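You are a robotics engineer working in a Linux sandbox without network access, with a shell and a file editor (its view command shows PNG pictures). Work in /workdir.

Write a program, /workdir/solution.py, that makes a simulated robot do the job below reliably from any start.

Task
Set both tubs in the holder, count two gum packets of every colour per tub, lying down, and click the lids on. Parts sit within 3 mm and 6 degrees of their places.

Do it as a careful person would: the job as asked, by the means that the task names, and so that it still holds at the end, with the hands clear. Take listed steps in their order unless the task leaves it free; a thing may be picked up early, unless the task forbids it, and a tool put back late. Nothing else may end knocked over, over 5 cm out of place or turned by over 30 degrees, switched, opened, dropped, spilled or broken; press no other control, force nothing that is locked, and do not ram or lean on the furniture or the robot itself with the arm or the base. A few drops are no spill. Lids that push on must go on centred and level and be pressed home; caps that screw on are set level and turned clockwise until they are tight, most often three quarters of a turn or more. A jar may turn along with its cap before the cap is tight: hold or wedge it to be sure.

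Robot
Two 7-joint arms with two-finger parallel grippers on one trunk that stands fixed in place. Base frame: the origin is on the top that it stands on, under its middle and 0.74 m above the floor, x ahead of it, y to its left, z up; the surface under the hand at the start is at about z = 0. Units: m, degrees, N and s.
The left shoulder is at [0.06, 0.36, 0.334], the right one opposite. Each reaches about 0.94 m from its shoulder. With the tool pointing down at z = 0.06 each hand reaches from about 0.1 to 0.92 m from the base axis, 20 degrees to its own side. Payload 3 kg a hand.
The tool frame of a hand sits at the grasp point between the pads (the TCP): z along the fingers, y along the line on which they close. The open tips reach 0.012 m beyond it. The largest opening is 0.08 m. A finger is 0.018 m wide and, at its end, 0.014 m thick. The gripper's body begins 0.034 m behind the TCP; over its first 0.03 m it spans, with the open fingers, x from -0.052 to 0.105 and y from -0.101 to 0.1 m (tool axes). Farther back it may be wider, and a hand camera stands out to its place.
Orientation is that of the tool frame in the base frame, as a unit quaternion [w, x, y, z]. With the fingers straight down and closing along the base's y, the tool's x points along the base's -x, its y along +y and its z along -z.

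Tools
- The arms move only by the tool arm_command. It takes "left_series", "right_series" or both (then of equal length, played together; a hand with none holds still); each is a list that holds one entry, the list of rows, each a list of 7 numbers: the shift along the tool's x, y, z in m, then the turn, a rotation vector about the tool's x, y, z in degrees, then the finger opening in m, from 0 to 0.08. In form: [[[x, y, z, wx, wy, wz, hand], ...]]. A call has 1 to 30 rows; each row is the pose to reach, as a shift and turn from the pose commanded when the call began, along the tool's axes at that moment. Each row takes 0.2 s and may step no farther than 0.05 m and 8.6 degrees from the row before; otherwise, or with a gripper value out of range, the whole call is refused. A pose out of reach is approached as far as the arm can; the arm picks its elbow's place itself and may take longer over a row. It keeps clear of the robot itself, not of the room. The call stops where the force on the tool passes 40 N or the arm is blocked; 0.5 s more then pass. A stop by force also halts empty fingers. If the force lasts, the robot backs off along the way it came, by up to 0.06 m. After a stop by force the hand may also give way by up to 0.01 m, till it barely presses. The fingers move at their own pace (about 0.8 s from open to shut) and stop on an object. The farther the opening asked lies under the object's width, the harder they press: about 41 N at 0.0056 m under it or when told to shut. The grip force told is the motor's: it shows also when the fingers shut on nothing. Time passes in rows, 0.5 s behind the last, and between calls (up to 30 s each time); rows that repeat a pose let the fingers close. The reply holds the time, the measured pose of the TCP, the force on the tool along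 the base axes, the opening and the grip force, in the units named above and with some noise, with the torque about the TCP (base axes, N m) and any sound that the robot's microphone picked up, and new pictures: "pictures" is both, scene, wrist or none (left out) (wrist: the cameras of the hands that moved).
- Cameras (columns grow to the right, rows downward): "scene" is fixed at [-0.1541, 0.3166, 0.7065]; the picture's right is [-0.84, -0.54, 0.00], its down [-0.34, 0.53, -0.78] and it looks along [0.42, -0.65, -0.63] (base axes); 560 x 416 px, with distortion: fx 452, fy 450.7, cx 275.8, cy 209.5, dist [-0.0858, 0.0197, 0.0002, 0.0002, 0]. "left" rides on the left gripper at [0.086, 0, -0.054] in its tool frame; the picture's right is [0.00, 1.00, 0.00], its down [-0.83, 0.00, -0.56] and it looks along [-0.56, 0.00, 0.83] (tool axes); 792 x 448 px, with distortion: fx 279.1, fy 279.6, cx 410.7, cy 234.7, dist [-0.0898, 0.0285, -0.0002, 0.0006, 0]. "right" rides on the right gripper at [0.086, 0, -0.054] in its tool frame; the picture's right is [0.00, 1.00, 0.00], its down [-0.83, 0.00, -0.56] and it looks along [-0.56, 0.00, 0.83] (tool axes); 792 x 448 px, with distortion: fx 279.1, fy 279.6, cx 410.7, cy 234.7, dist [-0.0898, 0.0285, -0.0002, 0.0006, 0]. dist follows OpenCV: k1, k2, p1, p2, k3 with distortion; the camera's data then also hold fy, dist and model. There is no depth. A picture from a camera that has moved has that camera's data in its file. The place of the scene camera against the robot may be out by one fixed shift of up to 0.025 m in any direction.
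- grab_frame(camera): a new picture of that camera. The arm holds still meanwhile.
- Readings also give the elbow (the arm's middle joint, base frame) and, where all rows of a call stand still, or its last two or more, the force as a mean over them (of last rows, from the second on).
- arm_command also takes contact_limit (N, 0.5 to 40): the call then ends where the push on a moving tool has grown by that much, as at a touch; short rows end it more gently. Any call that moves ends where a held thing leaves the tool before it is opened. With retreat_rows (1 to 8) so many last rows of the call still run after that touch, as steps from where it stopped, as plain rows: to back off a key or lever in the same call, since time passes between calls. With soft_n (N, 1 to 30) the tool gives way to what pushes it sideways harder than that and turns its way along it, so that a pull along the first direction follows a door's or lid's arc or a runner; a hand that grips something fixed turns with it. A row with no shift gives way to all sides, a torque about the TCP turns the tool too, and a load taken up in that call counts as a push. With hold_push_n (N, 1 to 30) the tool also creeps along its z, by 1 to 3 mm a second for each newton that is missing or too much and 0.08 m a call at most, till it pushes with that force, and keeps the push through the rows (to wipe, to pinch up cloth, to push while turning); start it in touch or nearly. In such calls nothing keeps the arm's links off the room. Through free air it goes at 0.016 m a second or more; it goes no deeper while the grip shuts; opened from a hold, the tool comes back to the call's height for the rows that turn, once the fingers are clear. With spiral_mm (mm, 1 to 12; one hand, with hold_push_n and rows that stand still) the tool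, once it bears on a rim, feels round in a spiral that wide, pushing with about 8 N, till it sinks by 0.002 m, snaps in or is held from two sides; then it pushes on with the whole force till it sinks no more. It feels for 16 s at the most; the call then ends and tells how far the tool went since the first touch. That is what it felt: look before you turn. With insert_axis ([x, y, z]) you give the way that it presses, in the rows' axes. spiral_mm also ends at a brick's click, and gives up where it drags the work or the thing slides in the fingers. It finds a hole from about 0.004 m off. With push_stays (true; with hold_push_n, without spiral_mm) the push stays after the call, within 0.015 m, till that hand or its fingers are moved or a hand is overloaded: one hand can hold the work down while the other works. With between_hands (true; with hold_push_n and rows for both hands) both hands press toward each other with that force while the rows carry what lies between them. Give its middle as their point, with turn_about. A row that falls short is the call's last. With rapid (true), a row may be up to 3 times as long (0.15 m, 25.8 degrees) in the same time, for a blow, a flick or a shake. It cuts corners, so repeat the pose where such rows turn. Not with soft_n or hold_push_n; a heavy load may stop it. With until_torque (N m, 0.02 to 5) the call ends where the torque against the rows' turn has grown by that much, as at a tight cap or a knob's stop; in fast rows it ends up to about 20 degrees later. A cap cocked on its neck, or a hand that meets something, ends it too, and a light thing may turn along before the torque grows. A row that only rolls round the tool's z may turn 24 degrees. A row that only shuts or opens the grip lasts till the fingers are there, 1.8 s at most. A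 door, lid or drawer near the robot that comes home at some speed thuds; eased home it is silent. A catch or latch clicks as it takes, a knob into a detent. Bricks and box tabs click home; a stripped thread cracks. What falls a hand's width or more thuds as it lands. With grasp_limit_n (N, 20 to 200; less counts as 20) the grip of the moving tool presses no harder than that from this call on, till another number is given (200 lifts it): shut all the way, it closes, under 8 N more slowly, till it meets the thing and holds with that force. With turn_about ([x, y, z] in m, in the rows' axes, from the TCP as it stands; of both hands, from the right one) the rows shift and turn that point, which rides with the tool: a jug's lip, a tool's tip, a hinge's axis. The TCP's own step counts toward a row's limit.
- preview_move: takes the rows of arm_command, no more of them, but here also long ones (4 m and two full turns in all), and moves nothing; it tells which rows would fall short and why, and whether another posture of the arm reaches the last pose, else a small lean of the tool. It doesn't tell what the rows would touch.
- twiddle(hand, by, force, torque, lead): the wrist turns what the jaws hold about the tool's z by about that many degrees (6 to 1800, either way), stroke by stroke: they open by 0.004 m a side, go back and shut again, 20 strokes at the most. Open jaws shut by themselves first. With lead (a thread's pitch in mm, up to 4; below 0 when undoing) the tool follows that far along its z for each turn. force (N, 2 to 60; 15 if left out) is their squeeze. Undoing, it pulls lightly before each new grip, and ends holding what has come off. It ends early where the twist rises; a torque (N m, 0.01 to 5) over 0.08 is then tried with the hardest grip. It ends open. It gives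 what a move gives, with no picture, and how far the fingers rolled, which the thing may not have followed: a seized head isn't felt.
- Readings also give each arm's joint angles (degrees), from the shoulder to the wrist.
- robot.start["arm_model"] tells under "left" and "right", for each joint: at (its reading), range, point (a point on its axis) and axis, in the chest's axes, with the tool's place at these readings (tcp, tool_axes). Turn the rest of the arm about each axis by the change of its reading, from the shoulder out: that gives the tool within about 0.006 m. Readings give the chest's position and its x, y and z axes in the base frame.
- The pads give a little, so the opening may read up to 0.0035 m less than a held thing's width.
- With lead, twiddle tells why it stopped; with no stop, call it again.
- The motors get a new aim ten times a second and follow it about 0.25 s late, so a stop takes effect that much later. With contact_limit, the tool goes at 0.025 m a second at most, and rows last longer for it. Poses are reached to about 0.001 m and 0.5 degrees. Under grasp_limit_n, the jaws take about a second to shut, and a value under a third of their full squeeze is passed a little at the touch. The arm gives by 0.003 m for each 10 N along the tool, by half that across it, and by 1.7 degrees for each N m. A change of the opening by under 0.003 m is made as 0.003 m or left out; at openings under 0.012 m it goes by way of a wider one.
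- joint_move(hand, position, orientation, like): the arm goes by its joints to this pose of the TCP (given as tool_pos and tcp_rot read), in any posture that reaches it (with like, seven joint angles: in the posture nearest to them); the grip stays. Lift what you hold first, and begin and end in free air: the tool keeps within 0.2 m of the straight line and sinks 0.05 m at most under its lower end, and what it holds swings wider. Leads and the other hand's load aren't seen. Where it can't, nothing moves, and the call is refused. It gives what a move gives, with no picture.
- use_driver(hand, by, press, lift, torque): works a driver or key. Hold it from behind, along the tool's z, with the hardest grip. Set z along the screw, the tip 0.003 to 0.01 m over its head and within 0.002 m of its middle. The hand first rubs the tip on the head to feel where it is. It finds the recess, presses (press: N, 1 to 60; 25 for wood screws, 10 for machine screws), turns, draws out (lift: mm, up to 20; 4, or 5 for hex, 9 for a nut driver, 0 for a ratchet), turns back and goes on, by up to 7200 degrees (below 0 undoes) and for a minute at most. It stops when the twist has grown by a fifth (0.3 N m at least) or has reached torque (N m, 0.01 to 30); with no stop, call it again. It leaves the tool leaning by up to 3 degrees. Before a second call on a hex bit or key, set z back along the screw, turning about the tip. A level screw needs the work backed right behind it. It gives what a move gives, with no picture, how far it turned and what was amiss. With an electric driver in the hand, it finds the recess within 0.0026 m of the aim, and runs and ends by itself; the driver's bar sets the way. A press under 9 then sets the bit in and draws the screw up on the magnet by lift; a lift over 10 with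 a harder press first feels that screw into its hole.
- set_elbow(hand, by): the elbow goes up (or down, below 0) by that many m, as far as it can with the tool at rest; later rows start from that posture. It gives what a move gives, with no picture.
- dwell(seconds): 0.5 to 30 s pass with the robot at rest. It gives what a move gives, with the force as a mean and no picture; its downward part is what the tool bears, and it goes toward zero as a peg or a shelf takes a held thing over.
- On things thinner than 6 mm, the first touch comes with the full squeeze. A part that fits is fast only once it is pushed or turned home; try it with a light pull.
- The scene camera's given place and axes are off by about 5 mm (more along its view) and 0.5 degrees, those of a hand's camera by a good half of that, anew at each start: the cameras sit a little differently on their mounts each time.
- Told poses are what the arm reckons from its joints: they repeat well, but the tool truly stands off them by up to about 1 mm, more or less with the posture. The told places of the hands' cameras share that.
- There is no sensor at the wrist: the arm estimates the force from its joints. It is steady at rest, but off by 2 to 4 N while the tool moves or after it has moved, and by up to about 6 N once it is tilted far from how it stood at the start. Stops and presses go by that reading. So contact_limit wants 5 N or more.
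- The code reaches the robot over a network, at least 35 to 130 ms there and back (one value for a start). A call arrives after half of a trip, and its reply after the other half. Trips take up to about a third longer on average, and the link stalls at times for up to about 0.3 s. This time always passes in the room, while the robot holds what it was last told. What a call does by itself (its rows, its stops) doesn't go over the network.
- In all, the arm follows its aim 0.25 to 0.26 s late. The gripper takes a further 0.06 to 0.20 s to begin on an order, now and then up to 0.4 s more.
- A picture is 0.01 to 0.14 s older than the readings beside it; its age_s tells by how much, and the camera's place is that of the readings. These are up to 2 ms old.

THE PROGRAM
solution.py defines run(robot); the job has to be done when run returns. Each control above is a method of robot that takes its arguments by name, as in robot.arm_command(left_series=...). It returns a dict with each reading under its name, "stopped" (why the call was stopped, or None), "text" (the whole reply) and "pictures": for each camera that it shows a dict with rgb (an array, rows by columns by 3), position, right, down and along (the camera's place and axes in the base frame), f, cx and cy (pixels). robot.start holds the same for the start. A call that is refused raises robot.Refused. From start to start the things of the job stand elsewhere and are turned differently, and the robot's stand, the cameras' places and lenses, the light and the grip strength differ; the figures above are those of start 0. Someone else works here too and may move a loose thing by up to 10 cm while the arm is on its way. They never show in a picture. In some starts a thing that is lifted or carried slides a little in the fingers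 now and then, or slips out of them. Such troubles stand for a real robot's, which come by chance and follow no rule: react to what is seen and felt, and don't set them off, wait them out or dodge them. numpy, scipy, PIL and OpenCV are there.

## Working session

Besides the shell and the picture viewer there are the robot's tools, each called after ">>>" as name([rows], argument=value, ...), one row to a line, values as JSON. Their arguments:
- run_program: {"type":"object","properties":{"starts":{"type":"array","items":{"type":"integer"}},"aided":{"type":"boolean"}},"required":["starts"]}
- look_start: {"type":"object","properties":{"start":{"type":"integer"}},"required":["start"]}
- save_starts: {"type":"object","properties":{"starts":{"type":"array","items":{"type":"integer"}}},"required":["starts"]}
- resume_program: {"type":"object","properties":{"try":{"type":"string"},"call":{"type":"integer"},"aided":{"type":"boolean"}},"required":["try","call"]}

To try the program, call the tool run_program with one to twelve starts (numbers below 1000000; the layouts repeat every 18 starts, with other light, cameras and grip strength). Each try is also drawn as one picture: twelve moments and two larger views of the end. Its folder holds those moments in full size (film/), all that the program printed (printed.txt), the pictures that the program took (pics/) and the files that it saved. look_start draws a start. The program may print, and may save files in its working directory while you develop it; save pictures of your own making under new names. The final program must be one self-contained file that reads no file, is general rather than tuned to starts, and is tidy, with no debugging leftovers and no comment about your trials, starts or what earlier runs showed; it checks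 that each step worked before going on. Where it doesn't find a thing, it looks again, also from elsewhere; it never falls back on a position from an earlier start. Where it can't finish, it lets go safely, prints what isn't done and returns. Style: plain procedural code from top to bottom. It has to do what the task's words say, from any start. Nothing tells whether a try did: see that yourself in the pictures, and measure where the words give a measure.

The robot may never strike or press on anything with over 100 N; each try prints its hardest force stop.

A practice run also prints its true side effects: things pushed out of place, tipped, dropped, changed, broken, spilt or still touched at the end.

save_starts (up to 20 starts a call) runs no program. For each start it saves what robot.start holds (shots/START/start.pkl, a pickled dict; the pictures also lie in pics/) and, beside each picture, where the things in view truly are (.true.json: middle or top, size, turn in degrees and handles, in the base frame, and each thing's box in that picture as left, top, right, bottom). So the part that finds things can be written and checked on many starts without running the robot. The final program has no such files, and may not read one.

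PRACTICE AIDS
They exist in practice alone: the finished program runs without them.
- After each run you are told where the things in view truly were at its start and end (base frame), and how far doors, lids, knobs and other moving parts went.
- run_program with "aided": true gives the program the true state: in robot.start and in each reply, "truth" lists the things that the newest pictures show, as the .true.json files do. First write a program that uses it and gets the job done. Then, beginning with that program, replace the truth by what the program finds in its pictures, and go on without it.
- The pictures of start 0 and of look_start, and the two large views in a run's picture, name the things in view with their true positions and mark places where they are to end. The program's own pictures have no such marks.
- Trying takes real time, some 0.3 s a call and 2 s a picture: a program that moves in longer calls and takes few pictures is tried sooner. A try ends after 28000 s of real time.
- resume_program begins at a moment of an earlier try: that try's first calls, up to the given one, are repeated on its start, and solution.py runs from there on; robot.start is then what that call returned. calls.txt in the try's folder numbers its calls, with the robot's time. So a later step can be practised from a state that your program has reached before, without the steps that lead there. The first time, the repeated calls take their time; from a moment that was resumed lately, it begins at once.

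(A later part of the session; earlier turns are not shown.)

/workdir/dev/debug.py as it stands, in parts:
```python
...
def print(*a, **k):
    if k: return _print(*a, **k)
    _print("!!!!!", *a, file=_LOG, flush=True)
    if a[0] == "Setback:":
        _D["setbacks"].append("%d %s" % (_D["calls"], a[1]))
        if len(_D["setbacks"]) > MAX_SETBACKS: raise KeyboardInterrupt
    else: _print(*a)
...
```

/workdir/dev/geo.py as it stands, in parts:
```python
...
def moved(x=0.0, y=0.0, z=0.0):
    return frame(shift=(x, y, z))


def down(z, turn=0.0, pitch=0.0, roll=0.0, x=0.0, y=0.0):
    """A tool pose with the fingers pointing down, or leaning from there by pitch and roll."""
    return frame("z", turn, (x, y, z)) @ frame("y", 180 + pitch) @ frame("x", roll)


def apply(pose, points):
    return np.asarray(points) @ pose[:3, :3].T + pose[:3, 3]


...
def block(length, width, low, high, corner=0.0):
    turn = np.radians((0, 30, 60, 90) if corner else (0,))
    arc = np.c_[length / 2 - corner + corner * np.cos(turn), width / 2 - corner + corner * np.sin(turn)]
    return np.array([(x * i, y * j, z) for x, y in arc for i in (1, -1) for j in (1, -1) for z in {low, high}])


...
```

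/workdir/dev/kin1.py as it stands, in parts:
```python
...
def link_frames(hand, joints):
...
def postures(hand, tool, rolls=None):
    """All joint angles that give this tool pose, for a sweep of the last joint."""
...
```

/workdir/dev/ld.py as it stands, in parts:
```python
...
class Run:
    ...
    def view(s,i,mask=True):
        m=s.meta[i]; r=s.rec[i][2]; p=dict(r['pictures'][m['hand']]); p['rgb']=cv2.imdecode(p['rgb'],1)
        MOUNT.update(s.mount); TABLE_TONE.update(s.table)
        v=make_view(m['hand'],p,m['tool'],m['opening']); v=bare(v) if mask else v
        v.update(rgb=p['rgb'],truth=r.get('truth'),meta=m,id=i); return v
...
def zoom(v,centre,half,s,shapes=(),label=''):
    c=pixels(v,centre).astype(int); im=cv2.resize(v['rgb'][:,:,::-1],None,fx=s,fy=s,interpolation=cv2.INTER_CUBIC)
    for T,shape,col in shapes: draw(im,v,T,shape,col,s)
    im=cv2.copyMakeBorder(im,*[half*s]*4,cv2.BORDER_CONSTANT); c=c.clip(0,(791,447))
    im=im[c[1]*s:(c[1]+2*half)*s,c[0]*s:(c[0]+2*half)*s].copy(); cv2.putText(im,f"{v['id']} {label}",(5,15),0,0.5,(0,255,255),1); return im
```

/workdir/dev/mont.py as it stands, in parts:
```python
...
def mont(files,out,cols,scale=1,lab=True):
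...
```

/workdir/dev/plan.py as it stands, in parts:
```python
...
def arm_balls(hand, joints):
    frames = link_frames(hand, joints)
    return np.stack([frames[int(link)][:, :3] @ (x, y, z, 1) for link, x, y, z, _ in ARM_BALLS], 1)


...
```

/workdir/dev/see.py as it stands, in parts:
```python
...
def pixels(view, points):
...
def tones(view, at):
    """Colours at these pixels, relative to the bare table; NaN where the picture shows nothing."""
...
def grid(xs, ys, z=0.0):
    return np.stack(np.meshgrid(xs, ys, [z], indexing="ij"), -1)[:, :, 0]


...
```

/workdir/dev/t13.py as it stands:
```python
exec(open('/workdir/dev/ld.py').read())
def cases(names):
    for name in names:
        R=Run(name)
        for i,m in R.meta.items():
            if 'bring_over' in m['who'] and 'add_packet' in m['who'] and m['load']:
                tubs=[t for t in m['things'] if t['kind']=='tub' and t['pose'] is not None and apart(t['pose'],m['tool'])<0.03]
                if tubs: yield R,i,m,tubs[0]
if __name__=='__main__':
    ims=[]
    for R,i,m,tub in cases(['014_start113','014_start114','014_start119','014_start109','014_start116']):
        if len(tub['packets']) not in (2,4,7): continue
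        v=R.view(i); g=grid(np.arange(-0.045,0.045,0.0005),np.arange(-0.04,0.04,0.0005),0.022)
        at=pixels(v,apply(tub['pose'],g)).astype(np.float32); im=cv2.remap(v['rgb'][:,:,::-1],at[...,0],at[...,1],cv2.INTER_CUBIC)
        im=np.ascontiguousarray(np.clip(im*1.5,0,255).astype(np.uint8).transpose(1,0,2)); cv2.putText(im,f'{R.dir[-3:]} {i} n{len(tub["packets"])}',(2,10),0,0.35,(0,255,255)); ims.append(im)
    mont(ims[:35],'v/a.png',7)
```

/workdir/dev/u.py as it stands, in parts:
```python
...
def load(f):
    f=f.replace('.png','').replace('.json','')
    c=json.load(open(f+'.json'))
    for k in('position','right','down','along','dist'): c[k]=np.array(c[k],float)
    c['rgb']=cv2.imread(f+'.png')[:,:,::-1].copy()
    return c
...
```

View /workdir/v/a.png

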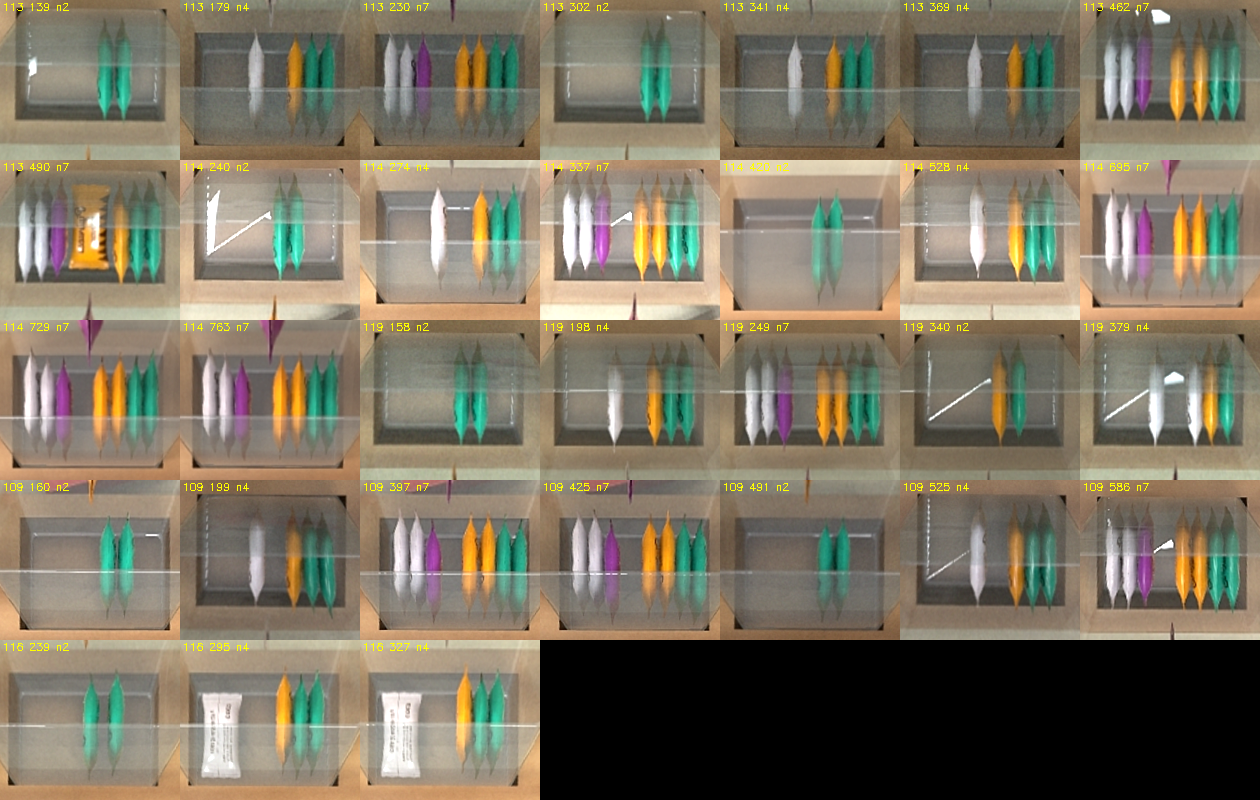

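```bash
cd /workdir; cat > /tmp/a.py <<'E'
__name__='x'
exec(open('/workdir/dev/t13.py').read())
out=[]
for R,i,m,tub in cases(['014_start%d'%k for k in range(108,120)]):
    tr=R.rec[i][2]['truth']; mid=m['tool']@m['load']['hold']@moved(z=.0105)
    c=[t for t in tr if 'packet' in t['name'] and norm(np.array(t['centre'])-mid[:3,3])<0.02]
    if not c: continue
    e=apply(inv(mid),c[0]['centre'])*1000
    # the last sighting before the grasp
    j=max(k for k in R.meta if k<i and 'come_down' in R.meta[k]['who']); mj=R.meta[j]
    tj=[t for t in R.rec[j][2]['truth'] if 'packet' in t['name'] and norm(np.array(t['centre'])[:2]-mj['tool'][:2,3])<0.02]
    g=R.rec[j+2][2]; h=m['hand']
    G=mj['tool'].copy(); G[:3,3]=g[h+'_tool_pos']; e0=apply(inv(G@m['load']['hold']@moved(z=.0105)),tj[0]['centre'])*1000 if tj else np.full(3,np.nan)
    tt=[t for t in tr if t['name'].endswith('tub') and norm(np.array(t['centre'])[:2]-tub['pose'][:2,3])<0.02]
    out.append((R.dir[-3:],i,h[0],e,e0,(c[0]['centre'][0]-tt[0]['centre'][0])*1000 if tt else np.nan,c[0].get('tilt')))
E=np.array([o[3] for o in out]); print(len(E),E.mean(0),E.std(0)); E0=np.array([o[4] for o in out]); print(np.nanstd(E0,0),np.nanstd(E-E0,0)); print('vs tub x',np.nanstd([o[5] for o in out]),np.histogram([o[5] for o in out],np.arange(-6.5,7))[0])
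for o in out:
    if abs(o[3]).max()>2.3: print(*o[:3],o[3].round(1),'at grasp',o[4].round(1),'vs tub %.1f'%o[5],o[6])
E
OMP_NUM_THREADS=1 python3 /tmp/a.py
```

```text
150 [ 0.138 -0.05  -0.35 ] [1.597 0.418 0.702]
[1.563 1.551 0.418] [0.791 1.593 0.539]
vs tub x 2.0891678300754655 [ 0  1  5 15 21 38 30 21  9  4  3  0  0]
109 363 l [-2.5  0.6  0.1] at grasp [-1.2 -1.7  0.6] vs tub -1.0 91
109 397 l [-2.4 -0.   0. ] at grasp [-1.9 -2.5  0.2] vs tub -1.0 88
110 323 l [ 2.4 -0.5 -1.3] at grasp [ 4.  -4.6 -0.6] vs tub 1.0 93
111 399 r [ 3.   0.5 -0.2] at grasp [ 1.9  2.8 -0.4] vs tub 4.0 92
111 426 r [ 4.5 -0.6 -0. ] at grasp [3.1 3.5 0.5] vs tub 3.0 89
111 453 r [ 4.2 -0.3 -0.2] at grasp [3.5 3.  0.5] vs tub 3.0 90
111 481 r [ 6.2 -0.6 -0.2] at grasp [5.7 3.9 0.6] vs tub 0.0 90
112 124 l [ 0.4 -0.4 -3.1] at grasp [ 0.8 -0.4 -0.2] vs tub 0.0 90
112 393 l [-2.7  0.1 -0.2] at grasp [-3.   0.1  0.2] vs tub -3.0 89
112 451 l [ 0.9 -0.1 -3.5] at grasp [ 1.1 -2.  -0.3] vs tub 1.0 90
113 122 l [ 2.7 -0.5 -1.2] at grasp [ 4.2 -0.9 -0.2] vs tub -4.0 93
113 139 l [ 2.3 -0.7  0.3] at grasp [3.5 0.5 0.5] vs tub -4.0 91
113 302 l [ 3.  -0.7 -1.3] at grasp [ 3.1 -0.4 -0.2] vs tub -5.0 90
114 671 l [-2.5 -0.4  0.7] at grasp [-2.  -2.1  0.8] vs tub -3.0 90
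115 334 l [-2.4  0.6 -0.3] at grasp [-2.3  1.8  0.2] vs tub 0.0 91
116 207 r [ 3.2 -0.5 -1.1] at grasp [ 1.4  2.2 -0.3] vs tub -3.0 90
116 347 l [-2.4  0.1  0.1] at grasp [-0.8  1.3  0.4] vs tub 1.0 90
116 632 l [3.4 0.  0.1] at grasp [ 3.2 -0.7  0.2] vs tub 1.0 90
118 171 l [-0.5  0.4 -2.9] at grasp [ 0.   0.1 -0.2] vs tub 0.0 90
118 205 l [-2.8  0.5 -0.9] at grasp [-1.6  0.7 -0.4] vs tub -2.0 90
118 236 l [ 3.6 -0.1 -0.1] at grasp [ 1.5 -1.1  0.3] vs tub -3.0 88
118 266 l [ 3.1 -0.7 -0.1] at grasp [ 1.1 -0.   0.4] vs tub -3.0 90
118 314 l [ 2.3 -0.3  0.1] at grasp [1.1 0.6 0.3] vs tub -2.0 90
119 283 l [ 3.4 -0.4 -0. ] at grasp [ 2.5 -3.9 -0.1] vs tub 4.0 92
```

```bash
cd /workdir; cat > /tmp/a.py <<'E'
__name__='x'
exec(open('/workdir/dev/t13.py').read())
want={('113',122),('113',179),('111',481),('112',124),('118',236),('119',283),('114',337),('109',397)}
ims=[]
for R,i,m,tub in cases(['014_start%d'%k for k in (109,111,112,113,114,118,119)]):
    if (R.dir[-3:],i) in want:
        v=R.view(i); T=m['tool']@m['load']['hold']
        im=zoom(v,apply(T,(0,0,0.015)),52,3,[],R.dir[-3:]); c=pixels(v,apply(T,(0,0,0.015))).astype(int)
        for p in block(0.046,0,0,0.021):
            q=((pixels(v,apply(T,p))-c+52+.5)*3-.5).astype(int); cv2.circle(im,tuple(q.tolist()),3,(0,0,255),1)
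        ims.append(im)
mont(ims,'v/a.png',4)
E
OMP_NUM_THREADS=1 python3 /tmp/a.py
```

```text
(no output)
```

View /workdir/v/a.png

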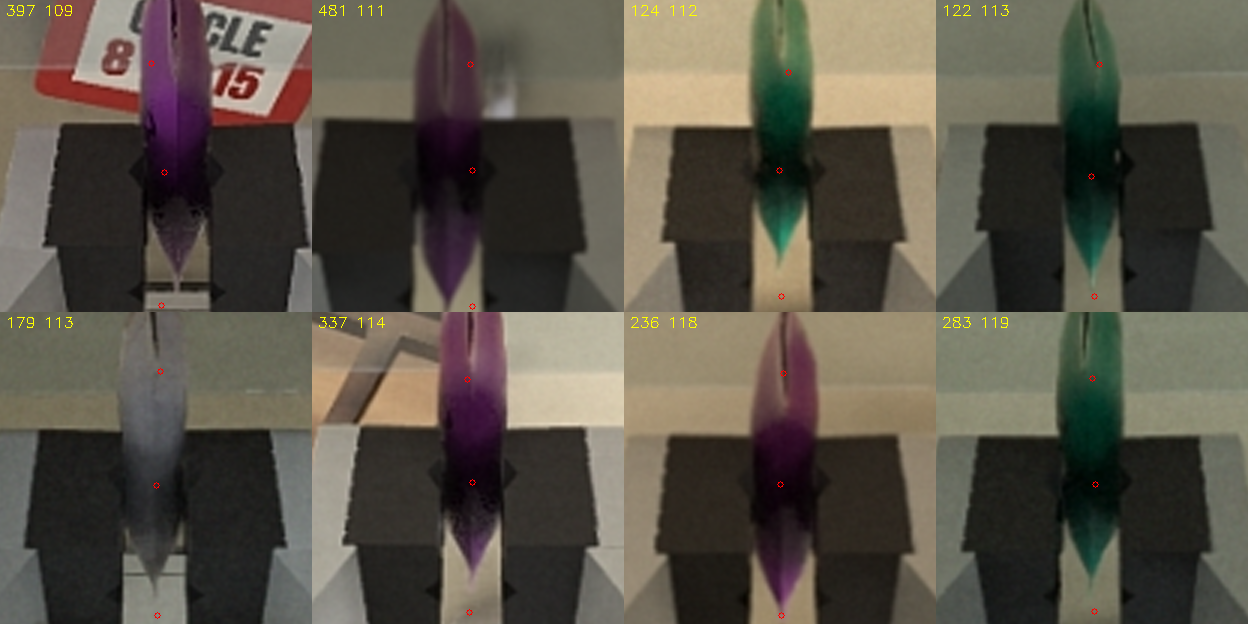

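```bash
cd /workdir; cat > /tmp/a.py <<'E'
import glob,re
for f in sorted(glob.glob('/workdir/runs/014_*/log.txt')):
    L=open(f).read().split('\n')
    for n,l in enumerate(L):
        if 'held up' in l and 'add_packet' in L[n-1] and 'STOP' in L[n-1]:
            hb=[x for x in L[n-12:n] if x.startswith('     hold')][-1:]; ha=[x for x in L[n:n+14] if x.startswith('     hold')][:1]
            m=re.match(r'(\d+) .*?\[(.*?)\] F \[(.*?)\]',L[n-1]); z=float(m[2].split(',')[2])
            if z>0.08 or n%3==0: print(f[-11:-8],m[1],'z',z,'F',m[3],[x[13:].replace(' mm','').replace(' deg','') for x in hb+ha])
E
python3 /tmp/a.py
```

```text
108 213 z 0.0994 F -1.2, -0.7, -0.3 ['[-2.1 -0.0 -0.1 -0.3 tilt 91]', '[-2.7 2.1 -0.9 -0.2 tilt 90]']
108 448 z 0.0991 F 1.8, -0.6, 0.7 ['[1.6 0.3 -0.6 0.0 tilt 91]', '[2.7 0.1 -0.7 -0.1 tilt 91]']
109 219 z 0.0585 F 0.0, -0.5, -1.3 ['[-0.3 0.5 -0.9 -0.1 tilt 91]', '[1.9 0.2 -1.9 0.2 tilt 90]']
109 281 z 0.0991 F 0.4, 0.3, 1.0 ['[2.2 -0.2 0.9 -0.2 tilt 90]', '[3.7 0.1 -1.0 -0.2 tilt 91]']
110 400 z 0.0593 F -0.8, 1.6, 3.5 ['[-0.5 0.2 -0.2 -0.7 tilt 87]', '[0.6 0.4 0.0 -0.1 tilt 87]']
111 247 z 0.1011 F -1.1, 0.0, 1.6 ['[6.7 -18.9 86.0 0.9 tilt 90]', '[-119.8 -33.9 101.3 1.3 tilt 90]']
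111 274 z 0.101 F 0.2, 0.3, 1.6 ['[7.1 -18.6 86.0 0.5 tilt 90]', '[-120.1 -35.3 100.9 1.3 tilt 90]']
111 301 z 0.1009 F -0.7, 2.1, 2.1 ['[7.0 -20.0 86.2 0.4 tilt 90]', '[-117.9 -42.7 101.0 1.1 tilt 90]']
111 328 z 0.1009 F -0.8, -0.1, 1.8 ['[6.6 -19.9 85.6 0.9 tilt 90]', '[-117.7 -43.9 101.1 1.1 tilt 90]']
111 355 z 0.1009 F -0.4, 0.5, 1.1 ['[6.4 -19.5 85.9 0.9 tilt 90]', '[-118.0 -44.3 101.1 0.8 tilt 90]']
111 382 z 0.1008 F 0.8, 0.9, 0.9 ['[6.0 -20.5 85.9 0.5 tilt 90]', '[-117.9 -44.4 101.1 1.1 tilt 90]']
111 401 z 0.1006 F 0.1, 1.2, 1.4 ['[3.0 0.5 0.2 -0.6 tilt 92]', '[-2.6 -0.8 2.0 -0.1 tilt 91]']
111 428 z 0.0997 F 0.9, 1.8, -0.4 ['[4.5 -0.7 0.0 0.4 tilt 89]', '[-3.1 -0.6 0.1 -0.1 tilt 90]']
112 182 z 0.0598 F 0.0, -0.4, 4.4 ['[-1.8 -3.9 86.4 0.0 tilt 90]', '[-120.9 -27.1 100.8 44.8 tilt 90]']
112 228 z 0.0593 F -0.4, -0.2, 3.0 ['[-1.7 0.1 0.4 -0.0 tilt 90]', '[0.4 2.4 0.0 -0.2 tilt 90]']
112 367 z 0.1013 F -0.1, -0.9, -0.2 ['[-1.3 0.2 1.7 0.3 tilt 91]', '[1.4 -0.2 0.8 -0.3 tilt 90]']
113 394 z 0.0587 F -0.2, -1.5, 1.9 ['[-0.9 -0.7 1.1 -0.1 tilt 89]', '[2.0 -0.9 1.2 -0.2 tilt 89]']
114 698 z 0.0592 F -1.5, 1.1, 3.3 ['[-1.8 -0.2 0.0 -0.0 tilt 89]', '[-1.2 0.9 -0.3 0.1 tilt 89]']
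114 732 z 0.058 F -1.5, 0.3, 0.4 ['[0.5 0.3 -0.2 0.0 tilt 91]', '[0.2 -0.1 0.0 0.2 tilt 91]']
115 336 z 0.1005 F 1.1, 1.0, 1.8 ['[-2.4 0.6 0.3 -0.1 tilt 91]', '[1.9 2.1 0.0 -0.2 tilt 91]']
115 386 z 0.1007 F 0.7, 1.2, 2.0 ['[-4.1 -6.4 85.6 0.0 tilt 90]', '[115.1 -72.7 104.6 21.0 tilt 90]']
116 399 z 0.0674 F 0.8, -0.6, 1.1 ['[-1.1 0.5 1.1 0.1 tilt 93]', '[0.1 0.3 1.2 0.1 tilt 92]']
116 429 z 0.0591 F -0.3, -0.2, 3.7 ['[-2.1 -0.1 -0.3 0.1 tilt 90]', '[-0.6 1.1 0.4 -0.1 tilt 91]']
116 459 z 0.0591 F -1.3, -0.9, 2.7 ['[-2.0 -0.9 -0.7 -0.1 tilt 91]', '[-0.7 1.0 0.1 0.2 tilt 90]']
116 492 z 0.0594 F -1.2, 0.0, 2.3 ['[1.3 -0.1 -0.1 -0.2 tilt 90]', '[0.0 1.3 0.3 0.0 tilt 90]']
116 635 z 0.0595 F -1.1, 0.6, 2.6 ['[-3.4 -0.0 -0.1 0.2 tilt 90]', '[-0.1 -3.3 0.2 -0.3 tilt 90]']
118 208 z 0.0587 F -0.6, -0.5, 0.8 ['[2.8 -0.5 0.9 0.1 tilt 90]', '[-0.7 -0.3 1.2 0.2 tilt 90]']
118 238 z 0.0989 F 1.1, 0.7, 0.2 ['[3.6 -0.1 0.1 0.0 tilt 88]', '[-2.0 0.1 0.1 0.1 tilt 90]']
118 286 z 0.0582 F -1.0, 0.1, 2.0 ['[0.5 -0.7 0.9 0.0 tilt 89]', '[0.7 -0.1 0.5 -0.2 tilt 89]']
```

```bash
cd /workdir; dev/lg 014_start109 596 700 200 | grep -v "hop<" | cut -c1-200 | sed -E "s/\{'stops so far.*//; s/ F \[[^]]*, ([^],]*)\]/ Fz\1/" | head -90
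```

```text
596 t1059 come_down<shift l [0.41, 0.3785, 0.0624] Fz1.1 op 0.0199 [6, 8, -7, 164, 6, 9, 88]   
597 t1060 snap<come_down l [0.41, 0.3785, 0.0625] Fz0.5 op 0.0199 [6, 8, -7, 164, 6, 9, 88]   
     refit lid False [0.47, 0.48, 0.22, 0.14, 0.15, 0.13, 0.17, 0.48] (0.4097 0.3783 0.0000 y54.8) moved 0.0  0.2s
!!!!! Setback: a lid is not where it was
===== recover
598 t1062 rise<recover l [0.4094, 0.3786, 0.1507] Fz0.5 op 0.0199 [9, -13, -14, 165, -7, 28, 96]   
===== close_tub
===== find_again
600 t1064 snap<views_from l [0.4097, 0.3578, 0.1999] Fz-0.1 op 0.0798 [-1, -22, 1, 164, 1, 38, 90]   
602 t1068 snap<views_from l [0.3897, 0.3781, 0.1996] Fz1.1 op 0.0798 [-2, -26, -1, 167, 0, 39, -3]   
604 t1074 snap<views_from l [0.4296, 0.3783, 0.1994] Fz1.3 op 0.0798 [0, -18, -3, 160, -1, 38, -182]   
605 t1076 snap<views_from l [0.4296, 0.3783, 0.1994] Fz1.3 op 0.0798 [0, -18, -3, 160, -1, 38, -182]   
     refit lid True [0.99] (0.4103 0.3783 0.0000 y55.0) moved 0.2  0.0s
== easing ('lid', '(0.4103 0.3783 0.0000 y55.0)', ('left', (0.02, 40, 0, 0, 0, 0.0), 0), (0.5), '(0.4433 0.3783 0.0000 y55.0)') 1s
== come_down ('lid', '(0.4103 0.3783 0.0000 y55.0)', ('left', (0.02, 40, 0, 0, 0, 0.0), 0), (0.5), '(0.4433 0.3783 0.0000 y55.0)')
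607 t1087 snap<come_down l [0.4104, 0.3785, 0.14] Fz1.2 op 0.0199 [7, -10, -12, 165, -5, 25, 95]   
     refit lid True [0.81] (0.4096 0.3783 0.0000 y54.8) moved 0.7  0.0s
608 t1088 come_down<shift l [0.4091, 0.3777, 0.0624] Fz1.0 op 0.0199 [8, 8, -9, 164, 8, 8, 86]   
609 t1089 snap<come_down l [0.4093, 0.3779, 0.0623] Fz0.6 op 0.0199 [8, 8, -9, 164, 8, 8, 87]   
     refit lid False [0.44, 0.4, 0.19, 0.16, 0.13, 0.17, 0.17, 0.41] (0.4096 0.3783 0.0000 y54.8) moved 0.0  0.2s
!!!!! Setback: a lid is not where it was
===== recover
610 t1092 rise<recover l [0.4106, 0.3776, 0.1497] Fz-0.3 op 0.0199 [12, -13, -16, 165, -8, 27, 98]   
===== close_tub
===== find_again
612 t1094 snap<views_from l [0.4104, 0.3582, 0.1996] Fz-0.1 op 0.0799 [-1, -21, 1, 163, 1, 38, 90]   
614 t1098 snap<views_from l [0.3903, 0.3785, 0.1996] Fz-0.4 op 0.0799 [-2, -26, -1, 167, -1, 39, -2]   
616 t1104 snap<views_from l [0.4303, 0.3784, 0.1995] Fz1.6 op 0.0799 [-1, -18, -2, 160, -1, 38, -182]   
617 t1106 snap<views_from l [0.4303, 0.3784, 0.1995] Fz1.6 op 0.0799 [-1, -18, -2, 160, -1, 38, -182]   
     refit lid True [0.99] (0.4107 0.3783 0.0000 y55.0) moved 0.3  0.0s
== easing ('lid', '(0.4107 0.3783 0.0000 y55.0)', ('left', (0.02, 40, 0, 0, 0, 0.0), 0), (0.5), '(0.4437 0.3783 0.0000 y55.0)') 1s
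== come_down ('lid', '(0.4107 0.3783 0.0000 y55.0)', ('left', (0.02, 40, 0, 0, 0, 0.0), 0), (0.5), '(0.4437 0.3783 0.0000 y55.0)')
619 t1117 snap<come_down l [0.4112, 0.3781, 0.1398] Fz0.3 op 0.0204 [8, -10, -12, 165, -5, 25, 96]   
     refit lid True [0.75] (0.4097 0.3782 0.0000 y54.7) moved 1.0  0.0s
620 t1118 come_down<shift l [0.4096, 0.378, 0.0621] Fz1.1 op 0.0204 [9, 8, -9, 164, 11, 8, 84]   
621 t1119 snap<come_down l [0.4094, 0.3779, 0.0622] Fz1.4 op 0.0204 [9, 8, -9, 164, 10, 8, 84]   
     refit lid True [0.56] (0.4090 0.3779 0.0000 y54.7) moved 0.8  0.0s
622 t1120 shift<fetch l [0.4089, 0.3788, 0.0341] Fz0.7 op 0.0204 [5, 14, -4, 162, 15, 4, 80]   
623 t1122 shift<fetch l [0.4091, 0.3781, 0.0273] Fz1.7 op 0.0204 [4, 16, -3, 162, 16, 2, 80]  STOP r6 touch 
624 t1124 shift<fetch l [0.4278, 0.378, 0.0273] Fz2.3 op 0.0204 [5, 17, -4, 159, 16, 4, 80]  STOP r4 the force on the tool passed its limit at 40 N (the readings are from after the  {'sto
625 t1126 rise<shift l [0.4281, 0.3781, 0.1395] Fz0.0 op 0.0204 [14, -8, -18, 162, -6, 26, 96]   
626 t1127 snap<shift l [0.4282, 0.3781, 0.1396] Fz0.0 op 0.0204 [14, -8, -18, 162, -6, 26, 96]   
     refit lid True [0.75] (0.4221 0.3776 0.0000 y55.1) moved 5.7  0.0s
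== come_down ('lid', '(0.4221 0.3776 0.0000 y55.1)', ('left', (0.08, 0, 0, 0, 0, 0.0), 0), (2.2), 'None')
628 t1130 snap<come_down l [0.4227, 0.3775, 0.1395] Fz-0.4 op 0.0799 [12, -8, -16, 163, -6, 25, 56]   
     refit lid True [0.97] (0.4223 0.3776 0.0000 y55.1) moved 0.1  0.0s
629 t1131 come_down<take l [0.4221, 0.3776, 0.0501] Fz0.1 op 0.0799 [7, 12, -7, 161, 11, 8, 44]   
630 t1132 snap<come_down l [0.422, 0.3777, 0.0501] Fz0.1 op 0.0799 [7, 12, -7, 161, 11, 8, 44]   
     refit lid True [0.68] (0.4213 0.3781 0.0000 y55.3) moved 1.1  0.0s
631 t1135 take<fetch l [0.4212, 0.3776, 0.0161] Fz2.1 op 0.0799 [2, 19, -1, 159, 15, 1, 42]   
632 t1136 take<fetch l [0.4213, 0.3776, 0.016] Fz2.2 op 0.0573 [2, 19, -1, 159, 15, 1, 42]   
633 t1137 take<fetch l [0.4209, 0.3776, 0.0277] Fz-0.8 op 0.0573 [4, 17, -3, 160, 14, 3, 42]   
634 t1138 rise<take l [0.4205, 0.3782, 0.1402] Fz-0.1 op 0.0573 [12, -9, -16, 163, -6, 25, 57]   
636 t1142 snap<bring_over l [0.3221, 0.0212, 0.1348] Fz0.4 op 0.0573 [44, 2, 9, 151, 0, 27, -38]   
     lids [('tub', [0.321, 0.021, 0.041], -90.0, 0)]
     hold 
637 t1144 close_tub<keep_trying l [0.3203, 0.0244, 0.1005] Fz1.3 op 0.0573 [43, 8, 8, 152, -3, 21, -36]   
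638 t1146 close_tub<keep_trying l [0.3205, 0.0242, 0.0884] Fz-0.3 op 0.0573 [44, 10, 8, 151, -4, 20, -35]  STOP r9 touch ar': '1, the hardest at 40 N'}
639 t1147 let_go<close_tub l [0.3204, 0.0242, 0.0884] Fz0.5 op 0.0799 [44, 10, 7, 151, -5, 20, -34]   
640 t1148 close_tub<keep_trying l [0.319, 0.0239, 0.1329] Fz-0.7 op 0.0799 [43, 2, 9, 152, -2, 26, -36]   
641 t1149 snap<close_tub l [0.319, 0.0238, 0.1327] Fz-0.8 op 0.0799 [43, 2, 9, 152, -2, 26, -36]   
     lids [('tub', [0.321, 0.021, 0.041], -90.0, 0)]
642 t1151 close_tub<keep_trying l [0.3218, 0.0222, 0.1102] Fz0.5 op 0.0202 [43, 6, 9, 151, -2, 22, -36]   
643 t1153 close_tub<keep_trying l [0.3222, 0.022, 0.0991] Fz1.7 op 0.0001 [43, 8, 9, 151, -3, 21, -36]  STOP r8 touch ar': '1, the hardest at 40 N'}
644 t1154 close_tub<keep_trying l [0.3224, 0.0219, 0.0989] Fz5.2 op 0.0001 [43, 8, 9, 151, -3, 21, -36]   
645 t1156 close_tub<keep_trying l [0.3227, 0.0216, 0.0988] Fz8.1 op 0.0001 [43, 8, 9, 151, -3, 21, -36]   
646 t1157 close_tub<keep_trying l [0.3228, 0.0216, 0.0987] Fz10.2 op 0.0001 [43, 8, 9, 151, -3, 20, -36]   
647 t1158 close_tub<keep_trying l [0.3231, 0.0214, 0.0985] Fz15.4 op 0.0001 [43, 8, 9, 151, -3, 21, -36]   
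648 t1159 close_tub<keep_trying l [0.3234, 0.0208, 0.0985] Fz18.4 op 0.0001 [43, 8, 8, 151, -4, 21, -35]   
649 t1160 close_tub<keep_trying l [0.3231, 0.0207, 0.0985] Fz20.2 op 0.0001 [43, 8, 8, 151, -4, 20, -35]   
650 t1161 close_tub<keep_trying l [0.3234, 0.0207, 0.0983] Fz25.5 op 0.0001 [43, 8, 8, 151, -4, 20, -35]   
651 t1162 rise<close_tub l [0.3215, 0.0223, 0.1496] Fz-0.5 op 0.0001 [42, -1, 10, 152, 0, 29, -38]   
652 t1164 snap<close_tub l [0.3219, 0.0221, 0.1499] Fz-0.2 op 0.0799 [42, -1, 10, 151, 0, 29, -38]   
     lids [('tub', [0.321, 0.022, 0.041], -90.0, 0)]
!!!!! Setback: the lid did not click
===== recover
===== close_tub
== come_down ('lid', '(0.3217 0.0220 0.0705 y89.8)', ('left', (0.08, 180, 0, 0, 0, 0.0), 0), (0.5), 'None')
654 t1166 snap<come_down l [0.3224, 0.0214, 0.156] Fz-0.6 op 0.0799 [42, -2, 10, 151, 1, 30, -38]   
     refit lid True [0.53] (0.3212 0.0250 0.0705 y89.6) moved 3.1  0.0s
655 t1168 come_down<take l [0.3211, 0.0252, 0.121] Fz2.1 op 0.0799 [42, 4, 10, 152, -2, 25, -37]   
656 t1168 snap<come_down l [0.3208, 0.0249, 0.1205] Fz2.0 op 0.0799 [42, 4, 10, 152, -2, 25, -37]   
     refit lid False [0.47, 0.81, 0.34, 0.3, 0.28, 0.19, 0.25, 0.81] (0.3212 0.0250 0.0705 y89.6) moved 0.0  0.2s
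!!!!! Setback: a lid is not where it was
===== recover
657 t1169 rise<recover l [0.3204, 0.0255, 0.1505] Fz0.7 op 0.0799 [42, -1, 10, 152, 0, 30, -39]   
===== close_tub
===== find_again
659 t1174 snap<views_from l [0.3413, 0.0248, 0.2003] Fz0.2 op 0.0799 [36, -7, 14, 148, 2, 38, -132]   
661 t1180 snap<views_from l [0.3015, 0.0244, 0.1994] Fz0.3 op 0.0799 [37, -11, 18, 152, 5, 38, 51]   
```

```bash
cd /workdir; for f in runs/014_*/log.txt; do grep -A0 -E "^[0-9]+ t[0-9]+ shift<|== easing \(" $f | sed -E "s/\{'stops so far.*//; s/ arm_c//; s/stopped in row ([0-9]+) \((left|right) hand\): /r\1 /; s/the force on the tool changed.*/touch/" | cut -c1-165 | sed "s/^/$(echo $f | cut -c15-17) /"; done | head -50; grep -h "passed its limit" runs/014_*/log.txt | cut -c1-130; cat > /tmp/a.py <<'E'
exec(open('/workdir/dev/ld.py').read())
A,Rf,B=pickle.load(open('/tmp/moves.pkl','rb'))
for nm,L,key in (('cart',[a for a in A if a['n']=='arm_command'],'q'),('jm',[a for a in A if a['n']=='joint_move'],'like'),('ref',[a for a in Rf if a['h']=='right'],'q')):
    Q=np.array([a[key] for a in L]); print(nm); print(np.histogram2d(Q[:,5],abs(Q[:,4]),[[-40,-10,0,10,20,40,200],[0,20,40,60,80,100,120,170]])[0].astype(int))
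E
OMP_NUM_THREADS=1 python3 /tmp/a.py
```

```text
109 == easing ('lid', '(0.4109 0.3771 0.0000 y54.9)', ('left', (0.02, 40, 0, 0, 0, 0.0), 0), np.float64(0.5), '(0.4439 0.3771 0.0000 y54.9)') 1s
109 --
109 == easing ('lid', '(0.4103 0.3783 0.0000 y55.0)', ('left', (0.02, 40, 0, 0, 0, 0.0), 0), np.float64(0.5), '(0.4433 0.3783 0.0000 y55.0)') 1s
109 --
109 == easing ('lid', '(0.4107 0.3783 0.0000 y55.0)', ('left', (0.02, 40, 0, 0, 0, 0.0), 0), np.float64(0.5), '(0.4437 0.3783 0.0000 y55.0)') 1s
109 --
109 622 t1120 shift<fetch l [0.4089, 0.3788, 0.0341] F [1.0, -0.4, 0.7] op 0.0204 [5, 14, -4, 162, 15, 4, 80]   
109 623 t1122 shift<fetch l [0.4091, 0.3781, 0.0273] F [-0.1, 0.0, 1.7] op 0.0204 [4, 16, -3, 162, 16, 2, 80]  STOP r6 touch
109 624 t1124 shift<fetch l [0.4278, 0.378, 0.0273] F [-0.4, 0.3, 2.3] op 0.0204 [5, 17, -4, 159, 16, 4, 80]  STOP r4 the force on the tool passed its limit at 40 N (the
109 --
109 == easing ('lid', '(0.4048 -0.0803 0.0000 y73.8)', ('right', (0.02, 100, 0, 0, 0, 0.0), 0), np.float64(0.2), '(0.4378 -0.0803 0.0000 y55.8)') 3s
109 --
109 717 t1289 shift<fetch r [0.4068, -0.0788, 0.0344] F [0.5, 0.2, -1.1] op 0.02 [28, 22, 8, 145, -13, 13, -125]   
109 718 t1291 shift<fetch r [0.4073, -0.0788, 0.0277] F [-0.1, 0.2, -0.4] op 0.02 [29, 23, 8, 145, -14, 12, -125]  STOP r5 touch
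109 719 t1292 shift<fetch r [0.4226, -0.0777, 0.0276] F [-1.0, -0.6, 0.1] op 0.02 [29, 24, 7, 143, -11, 14, -119]  STOP r4 the force on the tool passed its limit at 40 N
109 --
109 == easing ('lid', '(0.4211 -0.0771 0.0000 y67.4)', ('right', (0.02, 120, 0, 0, 0, 0.0), 0), np.float64(0.1), '(0.4541 -0.0771 0.0000 y67.4)') 1s
109 --
109 726 t1301 shift<fetch r [0.4219, -0.077, 0.0344] F [-0.5, 0.4, 0.6] op 0.02 [32, 23, 5, 143, -9, 14, -142]   
109 727 t1303 shift<fetch r [0.422, -0.0759, 0.0277] F [0.3, -0.1, 0.7] op 0.0202 [33, 24, 4, 143, -7, 13, -143]  STOP r7 touch
109 728 t1304 shift<fetch r [0.4392, -0.0764, 0.0277] F [-0.2, -1.2, 0.3] op 0.02 [32, 25, 4, 140, -8, 15, -144]  STOP r5 the force on the tool passed its limit at 40 N 
109 --
109 == easing ('lid', '(0.4378 -0.0757 0.0000 y67.7)', ('right', (0.02, 140, 0, 0, 0, 0.0), 0), np.float64(0.1), '(0.4708 -0.0757 0.0000 y67.7)') 1s
110 == easing ('rack', '(0.2909 0.2753 0.0000 y78.9)', ('right', (0.06, 180, 0, 0, 0, 0), 0), np.float64(0.5), '(0.2623 0.2588 0.0000 y78.9)') 2s
110 --
110 374 t655 shift<fetch r [0.2906, 0.2789, 0.0315] F [-1.4, -0.6, 0.2] op 0.0603 [61, 48, 10, 94, -12, 38, -181]   
110 375 t657 shift<fetch r [0.2905, 0.2782, 0.0266] F [-0.8, -0.4, 3.1] op 0.0603 [61, 48, 10, 94, -12, 38, -181]  STOP r5 touch
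110 376 t659 shift<fetch r [0.2631, 0.2612, 0.0266] F [3.8, 5.2, 8.9] op 0.0599 [62, 45, 10, 101, -13, 35, -179]   
110 --
110 == easing ('rack', '(0.2705 0.2665 0.0000 y80.4)', ('right', (0.032, 90, 0, 0, -0.023, -0.039), 0), np.float64(1.9), '(0.2375 0.2665 0.0000 y80.4)') 2s
110 --
110 383 t672 shift<fetch r [0.3075, 0.2364, 0.0326] F [-1.1, 1.3, -1.6] op 0.0314 [57, 43, 11, 103, -13, 35, -95]   
110 384 t674 shift<fetch r [0.3076, 0.2362, 0.0266] F [-0.6, 0.1, -1.1] op 0.0314 [57, 44, 11, 103, -13, 35, -95]  STOP r6 touch
110 385 t675 shift<fetch r [0.2746, 0.2376, 0.0265] F [7.4, -0.4, 9.2] op 0.0314 [59, 43, 11, 106, -14, 33, -91]   
111 == easing ('tub', '(0.1970 -0.3492 0.0000 y167.0)', ('left', (0.074, 180, -15, 0, 0.02, 0.0), 0), np.float64(2.7), '(0.2500 -0.3500 0.0000 y0.0)') 2s
111 --
111 == easing ('tub', '(0.1970 -0.3492 0.0000 y167.0)', ('left', (0.074, 180, -28, 0, 0.02, 0.0), 0), np.float64(3.4), '(0.2500 -0.3500 0.0000 y0.0)') 2s
112 == easing ('tub', '(0.5873 0.2570 0.0000 y27.7)', ('right', (0.026, 270, 0, 0, -0.0375, 0), 0), np.float64(2.4), '(0.5500 0.2500 0.0000 y135.0)') 1s
113 == easing ('rack', '(0.2367 -0.2907 0.0000 y80.9)', ('left', (0.032, 270, 0, 0, -0.023, -0.039), 0), np.float64(2.3), '(0.2697 -0.2907 0.0000 y80.9)') 1s
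113 --
113 266 t446 shift<fetch l [0.2701, -0.3194, 0.032] F [0.5, 0.0, 2.2] op 0.0319 [54, 56, 23, 83, -27, 47, 77]   
113 267 t447 shift<fetch l [0.2701, -0.3195, 0.0266] F [1.1, -0.8, 4.2] op 0.0319 [54, 56, 23, 83, -27, 46, 77]  STOP r5 touch
113 268 t449 shift<fetch l [0.3055, -0.3205, 0.0265] F [-1.6, -1.5, 9.2] op 0.0317 [53, 58, 22, 79, -26, 48, 74]   
113 --
113 == easing ('lid', '(0.1426 0.0549 0.0000 y94.0)', ('right', (0.02, 60, 15, 0, 0, 0.0), 0), np.float64(2.8), '(0.1712 0.0714 0.0000 y94.0)') 1s
113 --
113 524 t900 shift<fetch r [0.1431, 0.0549, 0.0331] F [-1.7, 1.4, 1.1] op 0.0202 [50, 22, 28, 150, 32, 8, 69]   
113 525 t901 shift<fetch r [0.1428, 0.0545, 0.0296] F [-0.2, 0.5, 1.0] op 0.0202 [50, 23, 28, 149, 32, 8, 69]  STOP r4 touch
113 526 t903 shift<fetch r [0.1689, 0.0724, 0.0295] F [-6.1, -1.1, 14.0] op 0.0202 [51, 24, 23, 145, 29, 11, 70]   
114 == easing ('rack', '(0.2097 -0.1621 0.0000 y65.6)', ('left', (0.06, 180, 0, 0, 0, 0), 0), np.float64(1.6), '(0.2262 -0.1335 0.0000 y65.6)') 2s
624 t1124 shift<fetch arm_c l [0.4278, 0.378, 0.0273] F [-0.4, 0.3, 2.3] op 0.0204 [5, 17, -4, 159, 16, 4, 80]  STOP stopped in ro
719 t1292 shift<fetch arm_c r [0.4226, -0.0777, 0.0276] F [-1.0, -0.6, 0.1] op 0.02 [29, 24, 7, 143, -11, 14, -119]  STOP stopped 
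728 t1304 shift<fetch arm_c r [0.4392, -0.0764, 0.0277] F [-0.2, -1.2, 0.3] op 0.02 [32, 25, 4, 140, -8, 15, -144]  STOP stopped i
cart
[[   0    0    0    8    0    4   26]
 [  43    3    0    0    0    3   16]
 [ 235   15   11    6    1    2    2]
 [ 638   37   11    2    0    1    0]
 [2212   88   22   17    3    0    2]
 [1176  147  181  199   11    0    0]]
jm
[[   1    2    0    0    0    1   13]
 [   1    1    1    1    0    0    0]
 [   0    2    5    5    1    0    0]
 [  18    1    2    3    0    0    0]
 [ 616   21    1    0    1    0    0]
 [1143  110   63   49    0    0    0]]
ref
[[  0   0   0   0   0  13 150]
 [  0   9   6   2   0   0   0]
 [ 19  13   1   8   1   0   0]
 [  3   5   7   5   0   0   0]
 [ 13   8   6   1   0   0   0]
 [  5   6   5   3   1   0   0]]
```

```bash
cd /workdir; for f in runs/014_*/log.txt; do grep -E "^[0-9]+ t[0-9]+ (lower<seat_tub|seat_tub<)" $f | sed -E "s/ arm_c//; s/stopped in row ([0-9]+) \((left|right) hand\): /r\1 /; s/the force on the tool changed.*/touch/; s/ op .*\] / /; s/<keep_trying//" | awk '!/ 0\.09[0-9]*\] F/' | cut -c1-230 | sed "s/^/$(echo $f | cut -c15-17) /"; done | grep -v "0.0[56][0-9]*\] F.*touch" | head -30; cat > /tmp/a.py <<'E'
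exec(open('/workdir/dev/ld.py').read())
for p in ([-150,6,47,126,4,48,-60],[-150,5,48,130,4,45,-60]):
    f=link_frames('right',np.array(p,float)); print(p,np.round(f[4][0,:3,3],2),np.round(f[-1][0,:3,3],2),np.round(f[-1][0,:3,2],2))
def post(x,y,z,turn,j3):
    Q=postures('left',down(z,turn,x=x,y=y),np.arange(-200,115,1.)); Q=Q[(Q[:,5]>15)&(Q[:,1]>0)&(Q[:,0]>0)]
    return Q[abs(Q[:,2]-j3).argmin()]
for x,y,turn in ((0.32,-0.382,90),(0.28,-0.34,0),(0.24,-0.35,0)):
    for j3 in (8,30,55):
        q=post(x,y,.14,turn,j3); m=arm_balls('left',q)[0]; print(x,y,j3,q.round(),np.round(norm(m[13:23]-(0.06,-0.36,0.334),axis=1),3), why if 0 else '')
E
OMP_NUM_THREADS=1 python3 /tmp/a.py
```

```text
109 73 t138 lower<seat_tub r [0.3217, -0.0821, 0.07] F [-0.4, 0.9, 0.9]  STOP r2 touch
110 67 t138 lower<seat_tub l [0.3218, 0.0209, 0.0711] F [-0.5, -3.7, 2.7]  STOP r11 touch
110 68 t139 lower<seat_tub l [0.3217, 0.0207, 0.0709] F [-1.0, -4.8, 4.0]  STOP r3 touch
110 102 t199 lower<seat_tub l [0.3218, -0.0834, 0.0711] F [-0.7, -1.5, 1.2]  STOP r11 touch
110 103 t200 lower<seat_tub l [0.3219, -0.0831, 0.0713] F [-0.7, -2.6, 1.5]  STOP r3 touch
111 71 t145 lower<seat_tub r [0.326, 0.0113, 0.0722] F [0.8, -0.1, 0.8]  STOP r10 touch
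111 72 t146 lower<seat_tub r [0.326, 0.0111, 0.0722] F [0.9, -0.3, 0.5]  STOP r3 touch
111 91 t181 lower<seat_tub r [0.3256, 0.0105, 0.0724] F [0.1, 0.5, 0.8]  STOP r9 touch
111 92 t182 lower<seat_tub r [0.3257, 0.0107, 0.0724] F [-0.1, 0.6, 0.6]  STOP r3 touch
111 93 t192 seat_tub r [0.3209, 0.0144, 0.0606] F [0.8, 0.0, 1.2]  STOP r3 it sank and bears again, or is held from two sides; the commanded pose is now t {'the right tool went since the first touc': '[-0.0048, 0.0036, -0.0117]'}
114 77 t158 lower<seat_tub l [0.3209, -0.277, 0.0707] F [-2.5, 0.5, 0.8]  STOP r12 touch
115 84 t173 lower<seat_tub r [0.3209, -0.4813, 0.071] F [-0.1, 0.7, 1.1]  STOP r10 touch
115 85 t174 lower<seat_tub r [0.3209, -0.4811, 0.0708] F [0.6, 0.4, 2.1]  STOP r2 touch
115 86 t178 seat_tub r [0.321, -0.4804, 0.0604] F [0.7, 0.1, 1.3]  STOP r3 it sank and bears again, or is held from two sides; the commanded pose is now t {'the right tool went since the first touc': '[0.0, 0.0004, -0.0103]'}
115 106 t214 lower<seat_tub l [0.3217, -0.3776, 0.0713] F [0.7, 1.2, -0.1]  STOP r11 touch
115 107 t215 lower<seat_tub l [0.3214, -0.3771, 0.0711] F [-0.5, 1.4, 1.3]  STOP r3 touch
119 87 t164 lower<seat_tub r [0.3201, 0.0226, 0.0704] F [0.1, 2.0, -0.7]  STOP r10 touch
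119 88 t165 lower<seat_tub r [0.3201, 0.0225, 0.0702] F [-1.4, 1.9, 0.7]  STOP r3 touch
[-150, 6, 47, 126, 4, 48, -60] [ 0.01 -0.46  0.64] [-0.05 -0.9   0.26] [ 0.12 -0.06 -0.99]
[-150, 5, 48, 130, 4, 45, -60] [ 0.02 -0.45  0.64] [-0.04 -0.88  0.24] [ 0.11 -0.05 -0.99]
0.32 -0.382 8 [  67.   59.    7.   55.   -6.   66. -197.] [0.332 0.328 0.33  0.327 0.318 0.243 0.249 0.265 0.261 0.268] 
0.32 -0.382 30 [  55.   63.   31.   54.  -29.   70. -189.] [0.362 0.354 0.352 0.344 0.33  0.255 0.254 0.265 0.261 0.268] 
0.32 -0.382 55 [  46.   71.   54.   52.  -52.   76. -183.] [0.384 0.373 0.367 0.356 0.338 0.264 0.259 0.265 0.261 0.268] 
0.28 -0.34 8 [67. 46.  8. 79. -7. 56. 76.] [0.357 0.341 0.331 0.318 0.299 0.225 0.219 0.226 0.221 0.229] 
0.28 -0.34 30 [ 51.  50.  31.  78. -27.  59.  86.] [0.387 0.367 0.353 0.334 0.31  0.24  0.226 0.226 0.221 0.229] 
0.28 -0.34 55 [ 36.  62.  56.  76. -52.  68.  96.] [0.419 0.394 0.373 0.35  0.32  0.253 0.233 0.226 0.221 0.229] 
0.24 -0.35 8 [70. 45.  7. 80. -6. 55. 79.] [0.341 0.318 0.302 0.284 0.262 0.19  0.18  0.187 0.18  0.191] 
0.24 -0.35 30 [ 54.  50.  30.  79. -26.  59.  89.] [0.367 0.341 0.321 0.299 0.273 0.204 0.187 0.187 0.18  0.191] 
0.24 -0.35 55 [ 39.  61.  55.  77. -51.  68.  99.] [0.395 0.365 0.34  0.313 0.281 0.217 0.194 0.187 0.18  0.191] 
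```

```bash
cd /workdir; cat > /tmp/a.py <<'E'
__name__='x'
exec(open('/workdir/dev/t13.py').read())
def prof(view,pose,guess):
    steps=np.arange(-12,12.1,0.5)
    seen=tones(view,pixels(view,apply(pose,grid((guess+steps)/1000,np.arange(-0.012,0.0121,0.002),0.015))))
    floor=np.nanmedian(seen[21:28],0)
    return np.nanmedian(norm(seen-floor,axis=2),1)
out=[]
for R,i,m,tub in cases(['014_start%d'%k for k in range(108,120)]):
    n=len(tub['packets'])
    if n==0: continue
    v=R.view(i); g=4.4 if 4<=n<=6 else -4.4
    d=prof(v,tub['pose'],g)
    P=[(apply(inv(tub['pose']),t['centre'])*1000,t['tilt']) for t in v['truth'] if 'packet' in t['name']]
    xs=sorted(p[0] for p,t in P if abs(p[1])<20 and abs(p[0])<40 and p[2]<25 and t>80)
    hi=min([x-4 for x in xs if x>g],default=np.nan); lo=max([x+4 for x in xs if x<g],default=np.nan)
    out.append((R.dir[-3:],i,m['hand'][0],n,g,d,lo,hi,tub['packets']))
pickle.dump(out,open('/tmp/gaps.pkl','wb'))
for th in (0.12,0.18,0.25,0.32):
    E=[]
    for s,i,h,n,g,d,lo,hi,pk in out:
        a=g-0.5*np.argmax(np.r_[d[24::-1]>th,True]); b=g+0.5*np.argmax(np.r_[d[24:]>th,True])
        E.append((a-lo if abs(lo-g)<11 else np.nan,b-hi if abs(hi-g)<11 else np.nan,a-g+12.5 if n<4 else np.nan))
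    E=np.array(E); print(th,np.nanmedian(E,0),np.nanstd(E,0),np.isfinite(E).sum(0),(abs(E-np.nanmedian(E,0))>2).sum(0))
for o in out[::14]: print(o[:4],'%.1f %.1f'%(o[6]-o[4],o[7]-o[4]),' '.join('%2.0f'%(x*100) for x in o[5][::2].clip(0,.99)))
E
OMP_NUM_THREADS=1 python3 /tmp/a.py 2>&1 | grep -v Warn
```

```text
0.12 [ 0.14  -0.147  0.   ] [1.431 1.399 2.165] [ 65 143  62] [7 8 4]
0.18 [-0.164  0.137  0.   ] [1.314 1.383 1.909] [ 65 143  62] [8 7 3]
0.25 [-0.607  0.538  0.   ] [1.246 1.373 1.733] [ 65 143  62] [7 8 3]
0.32 [-0.839  0.836  0.   ] [1.257 1.671 1.642] [ 65 143  62] [9 7 3]
('108', 211, 'r', 1) nan 5.6  3  2  2  2  2  2  1  1  1  1  1  0  0  1  1  2  5 18 58 99 99 99 99 99 99
('109', 363, 'l', 5) -6.4 7.6 22 66 75 76 80 80 71 47 15  3  1  1  1  1  1  2  2  2  1  2  3 17 57 99 99
('110', 197, 'r', 4) nan 4.5 73 76 74 58 30 14  5  3  2  3  2  1  0  1  3  5 15 42 76 96 99 99 99 91 67
('111', 299, 'r', 4) nan 11.3 36 37 37 38 39 39 36 21  6  2  7  8  0  9 19 34 42 43 42 43 43 42 42 44 45
('112', 270, 'r', 5) -7.8 4.2 50 49 45 39 26 11  3  1  1  2  1  1  0  1  2  2 10 29 53 69 75 72 73 70 57
('113', 196, 'r', 5) nan 4.2 57 54 49 29 11  5  3  3  2  3  3  2  1  1  2  7 28 54 74 81 79 76 69 52 35
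('114', 240, 'l', 2) nan 5.1  4  4  3  4  4  3  3  2  2  2  2  1  0  1  3  4  5 11 33 79 99 99 99 99 99
('114', 763, 'r', 7) -5.9 6.1 99 99 99 99 90 55 24  8  1  2  2  1  0  1  3  4  8 29 76 99 99 99 99 99 99
('116', 264, 'l', 3) nan 4.2  5  5  4  4  4  5  5  4  4  4  3  1  0  2  4 10 26 45 55 54 49 44 38 38 34
('116', 693, 'l', 6) -6.6 2.4 99 99 92 60 22  7 10 11 11 12 12 10  0 31 76 99 99 99 99 99 87 60 66 99 99
('118', 266, 'l', 4) nan 5.9 51 56 57 53 50 41 17  5  4  4  2  1  0  1  2  2  3  3  8 22 42 51 53 51 45
('119', 379, 'l', 4) -7.1 3.9 58 60 57 41 23  4  7  7  5  4  3  2  0  2  3  2 13 32 58 62 58 62 56 42 28
```

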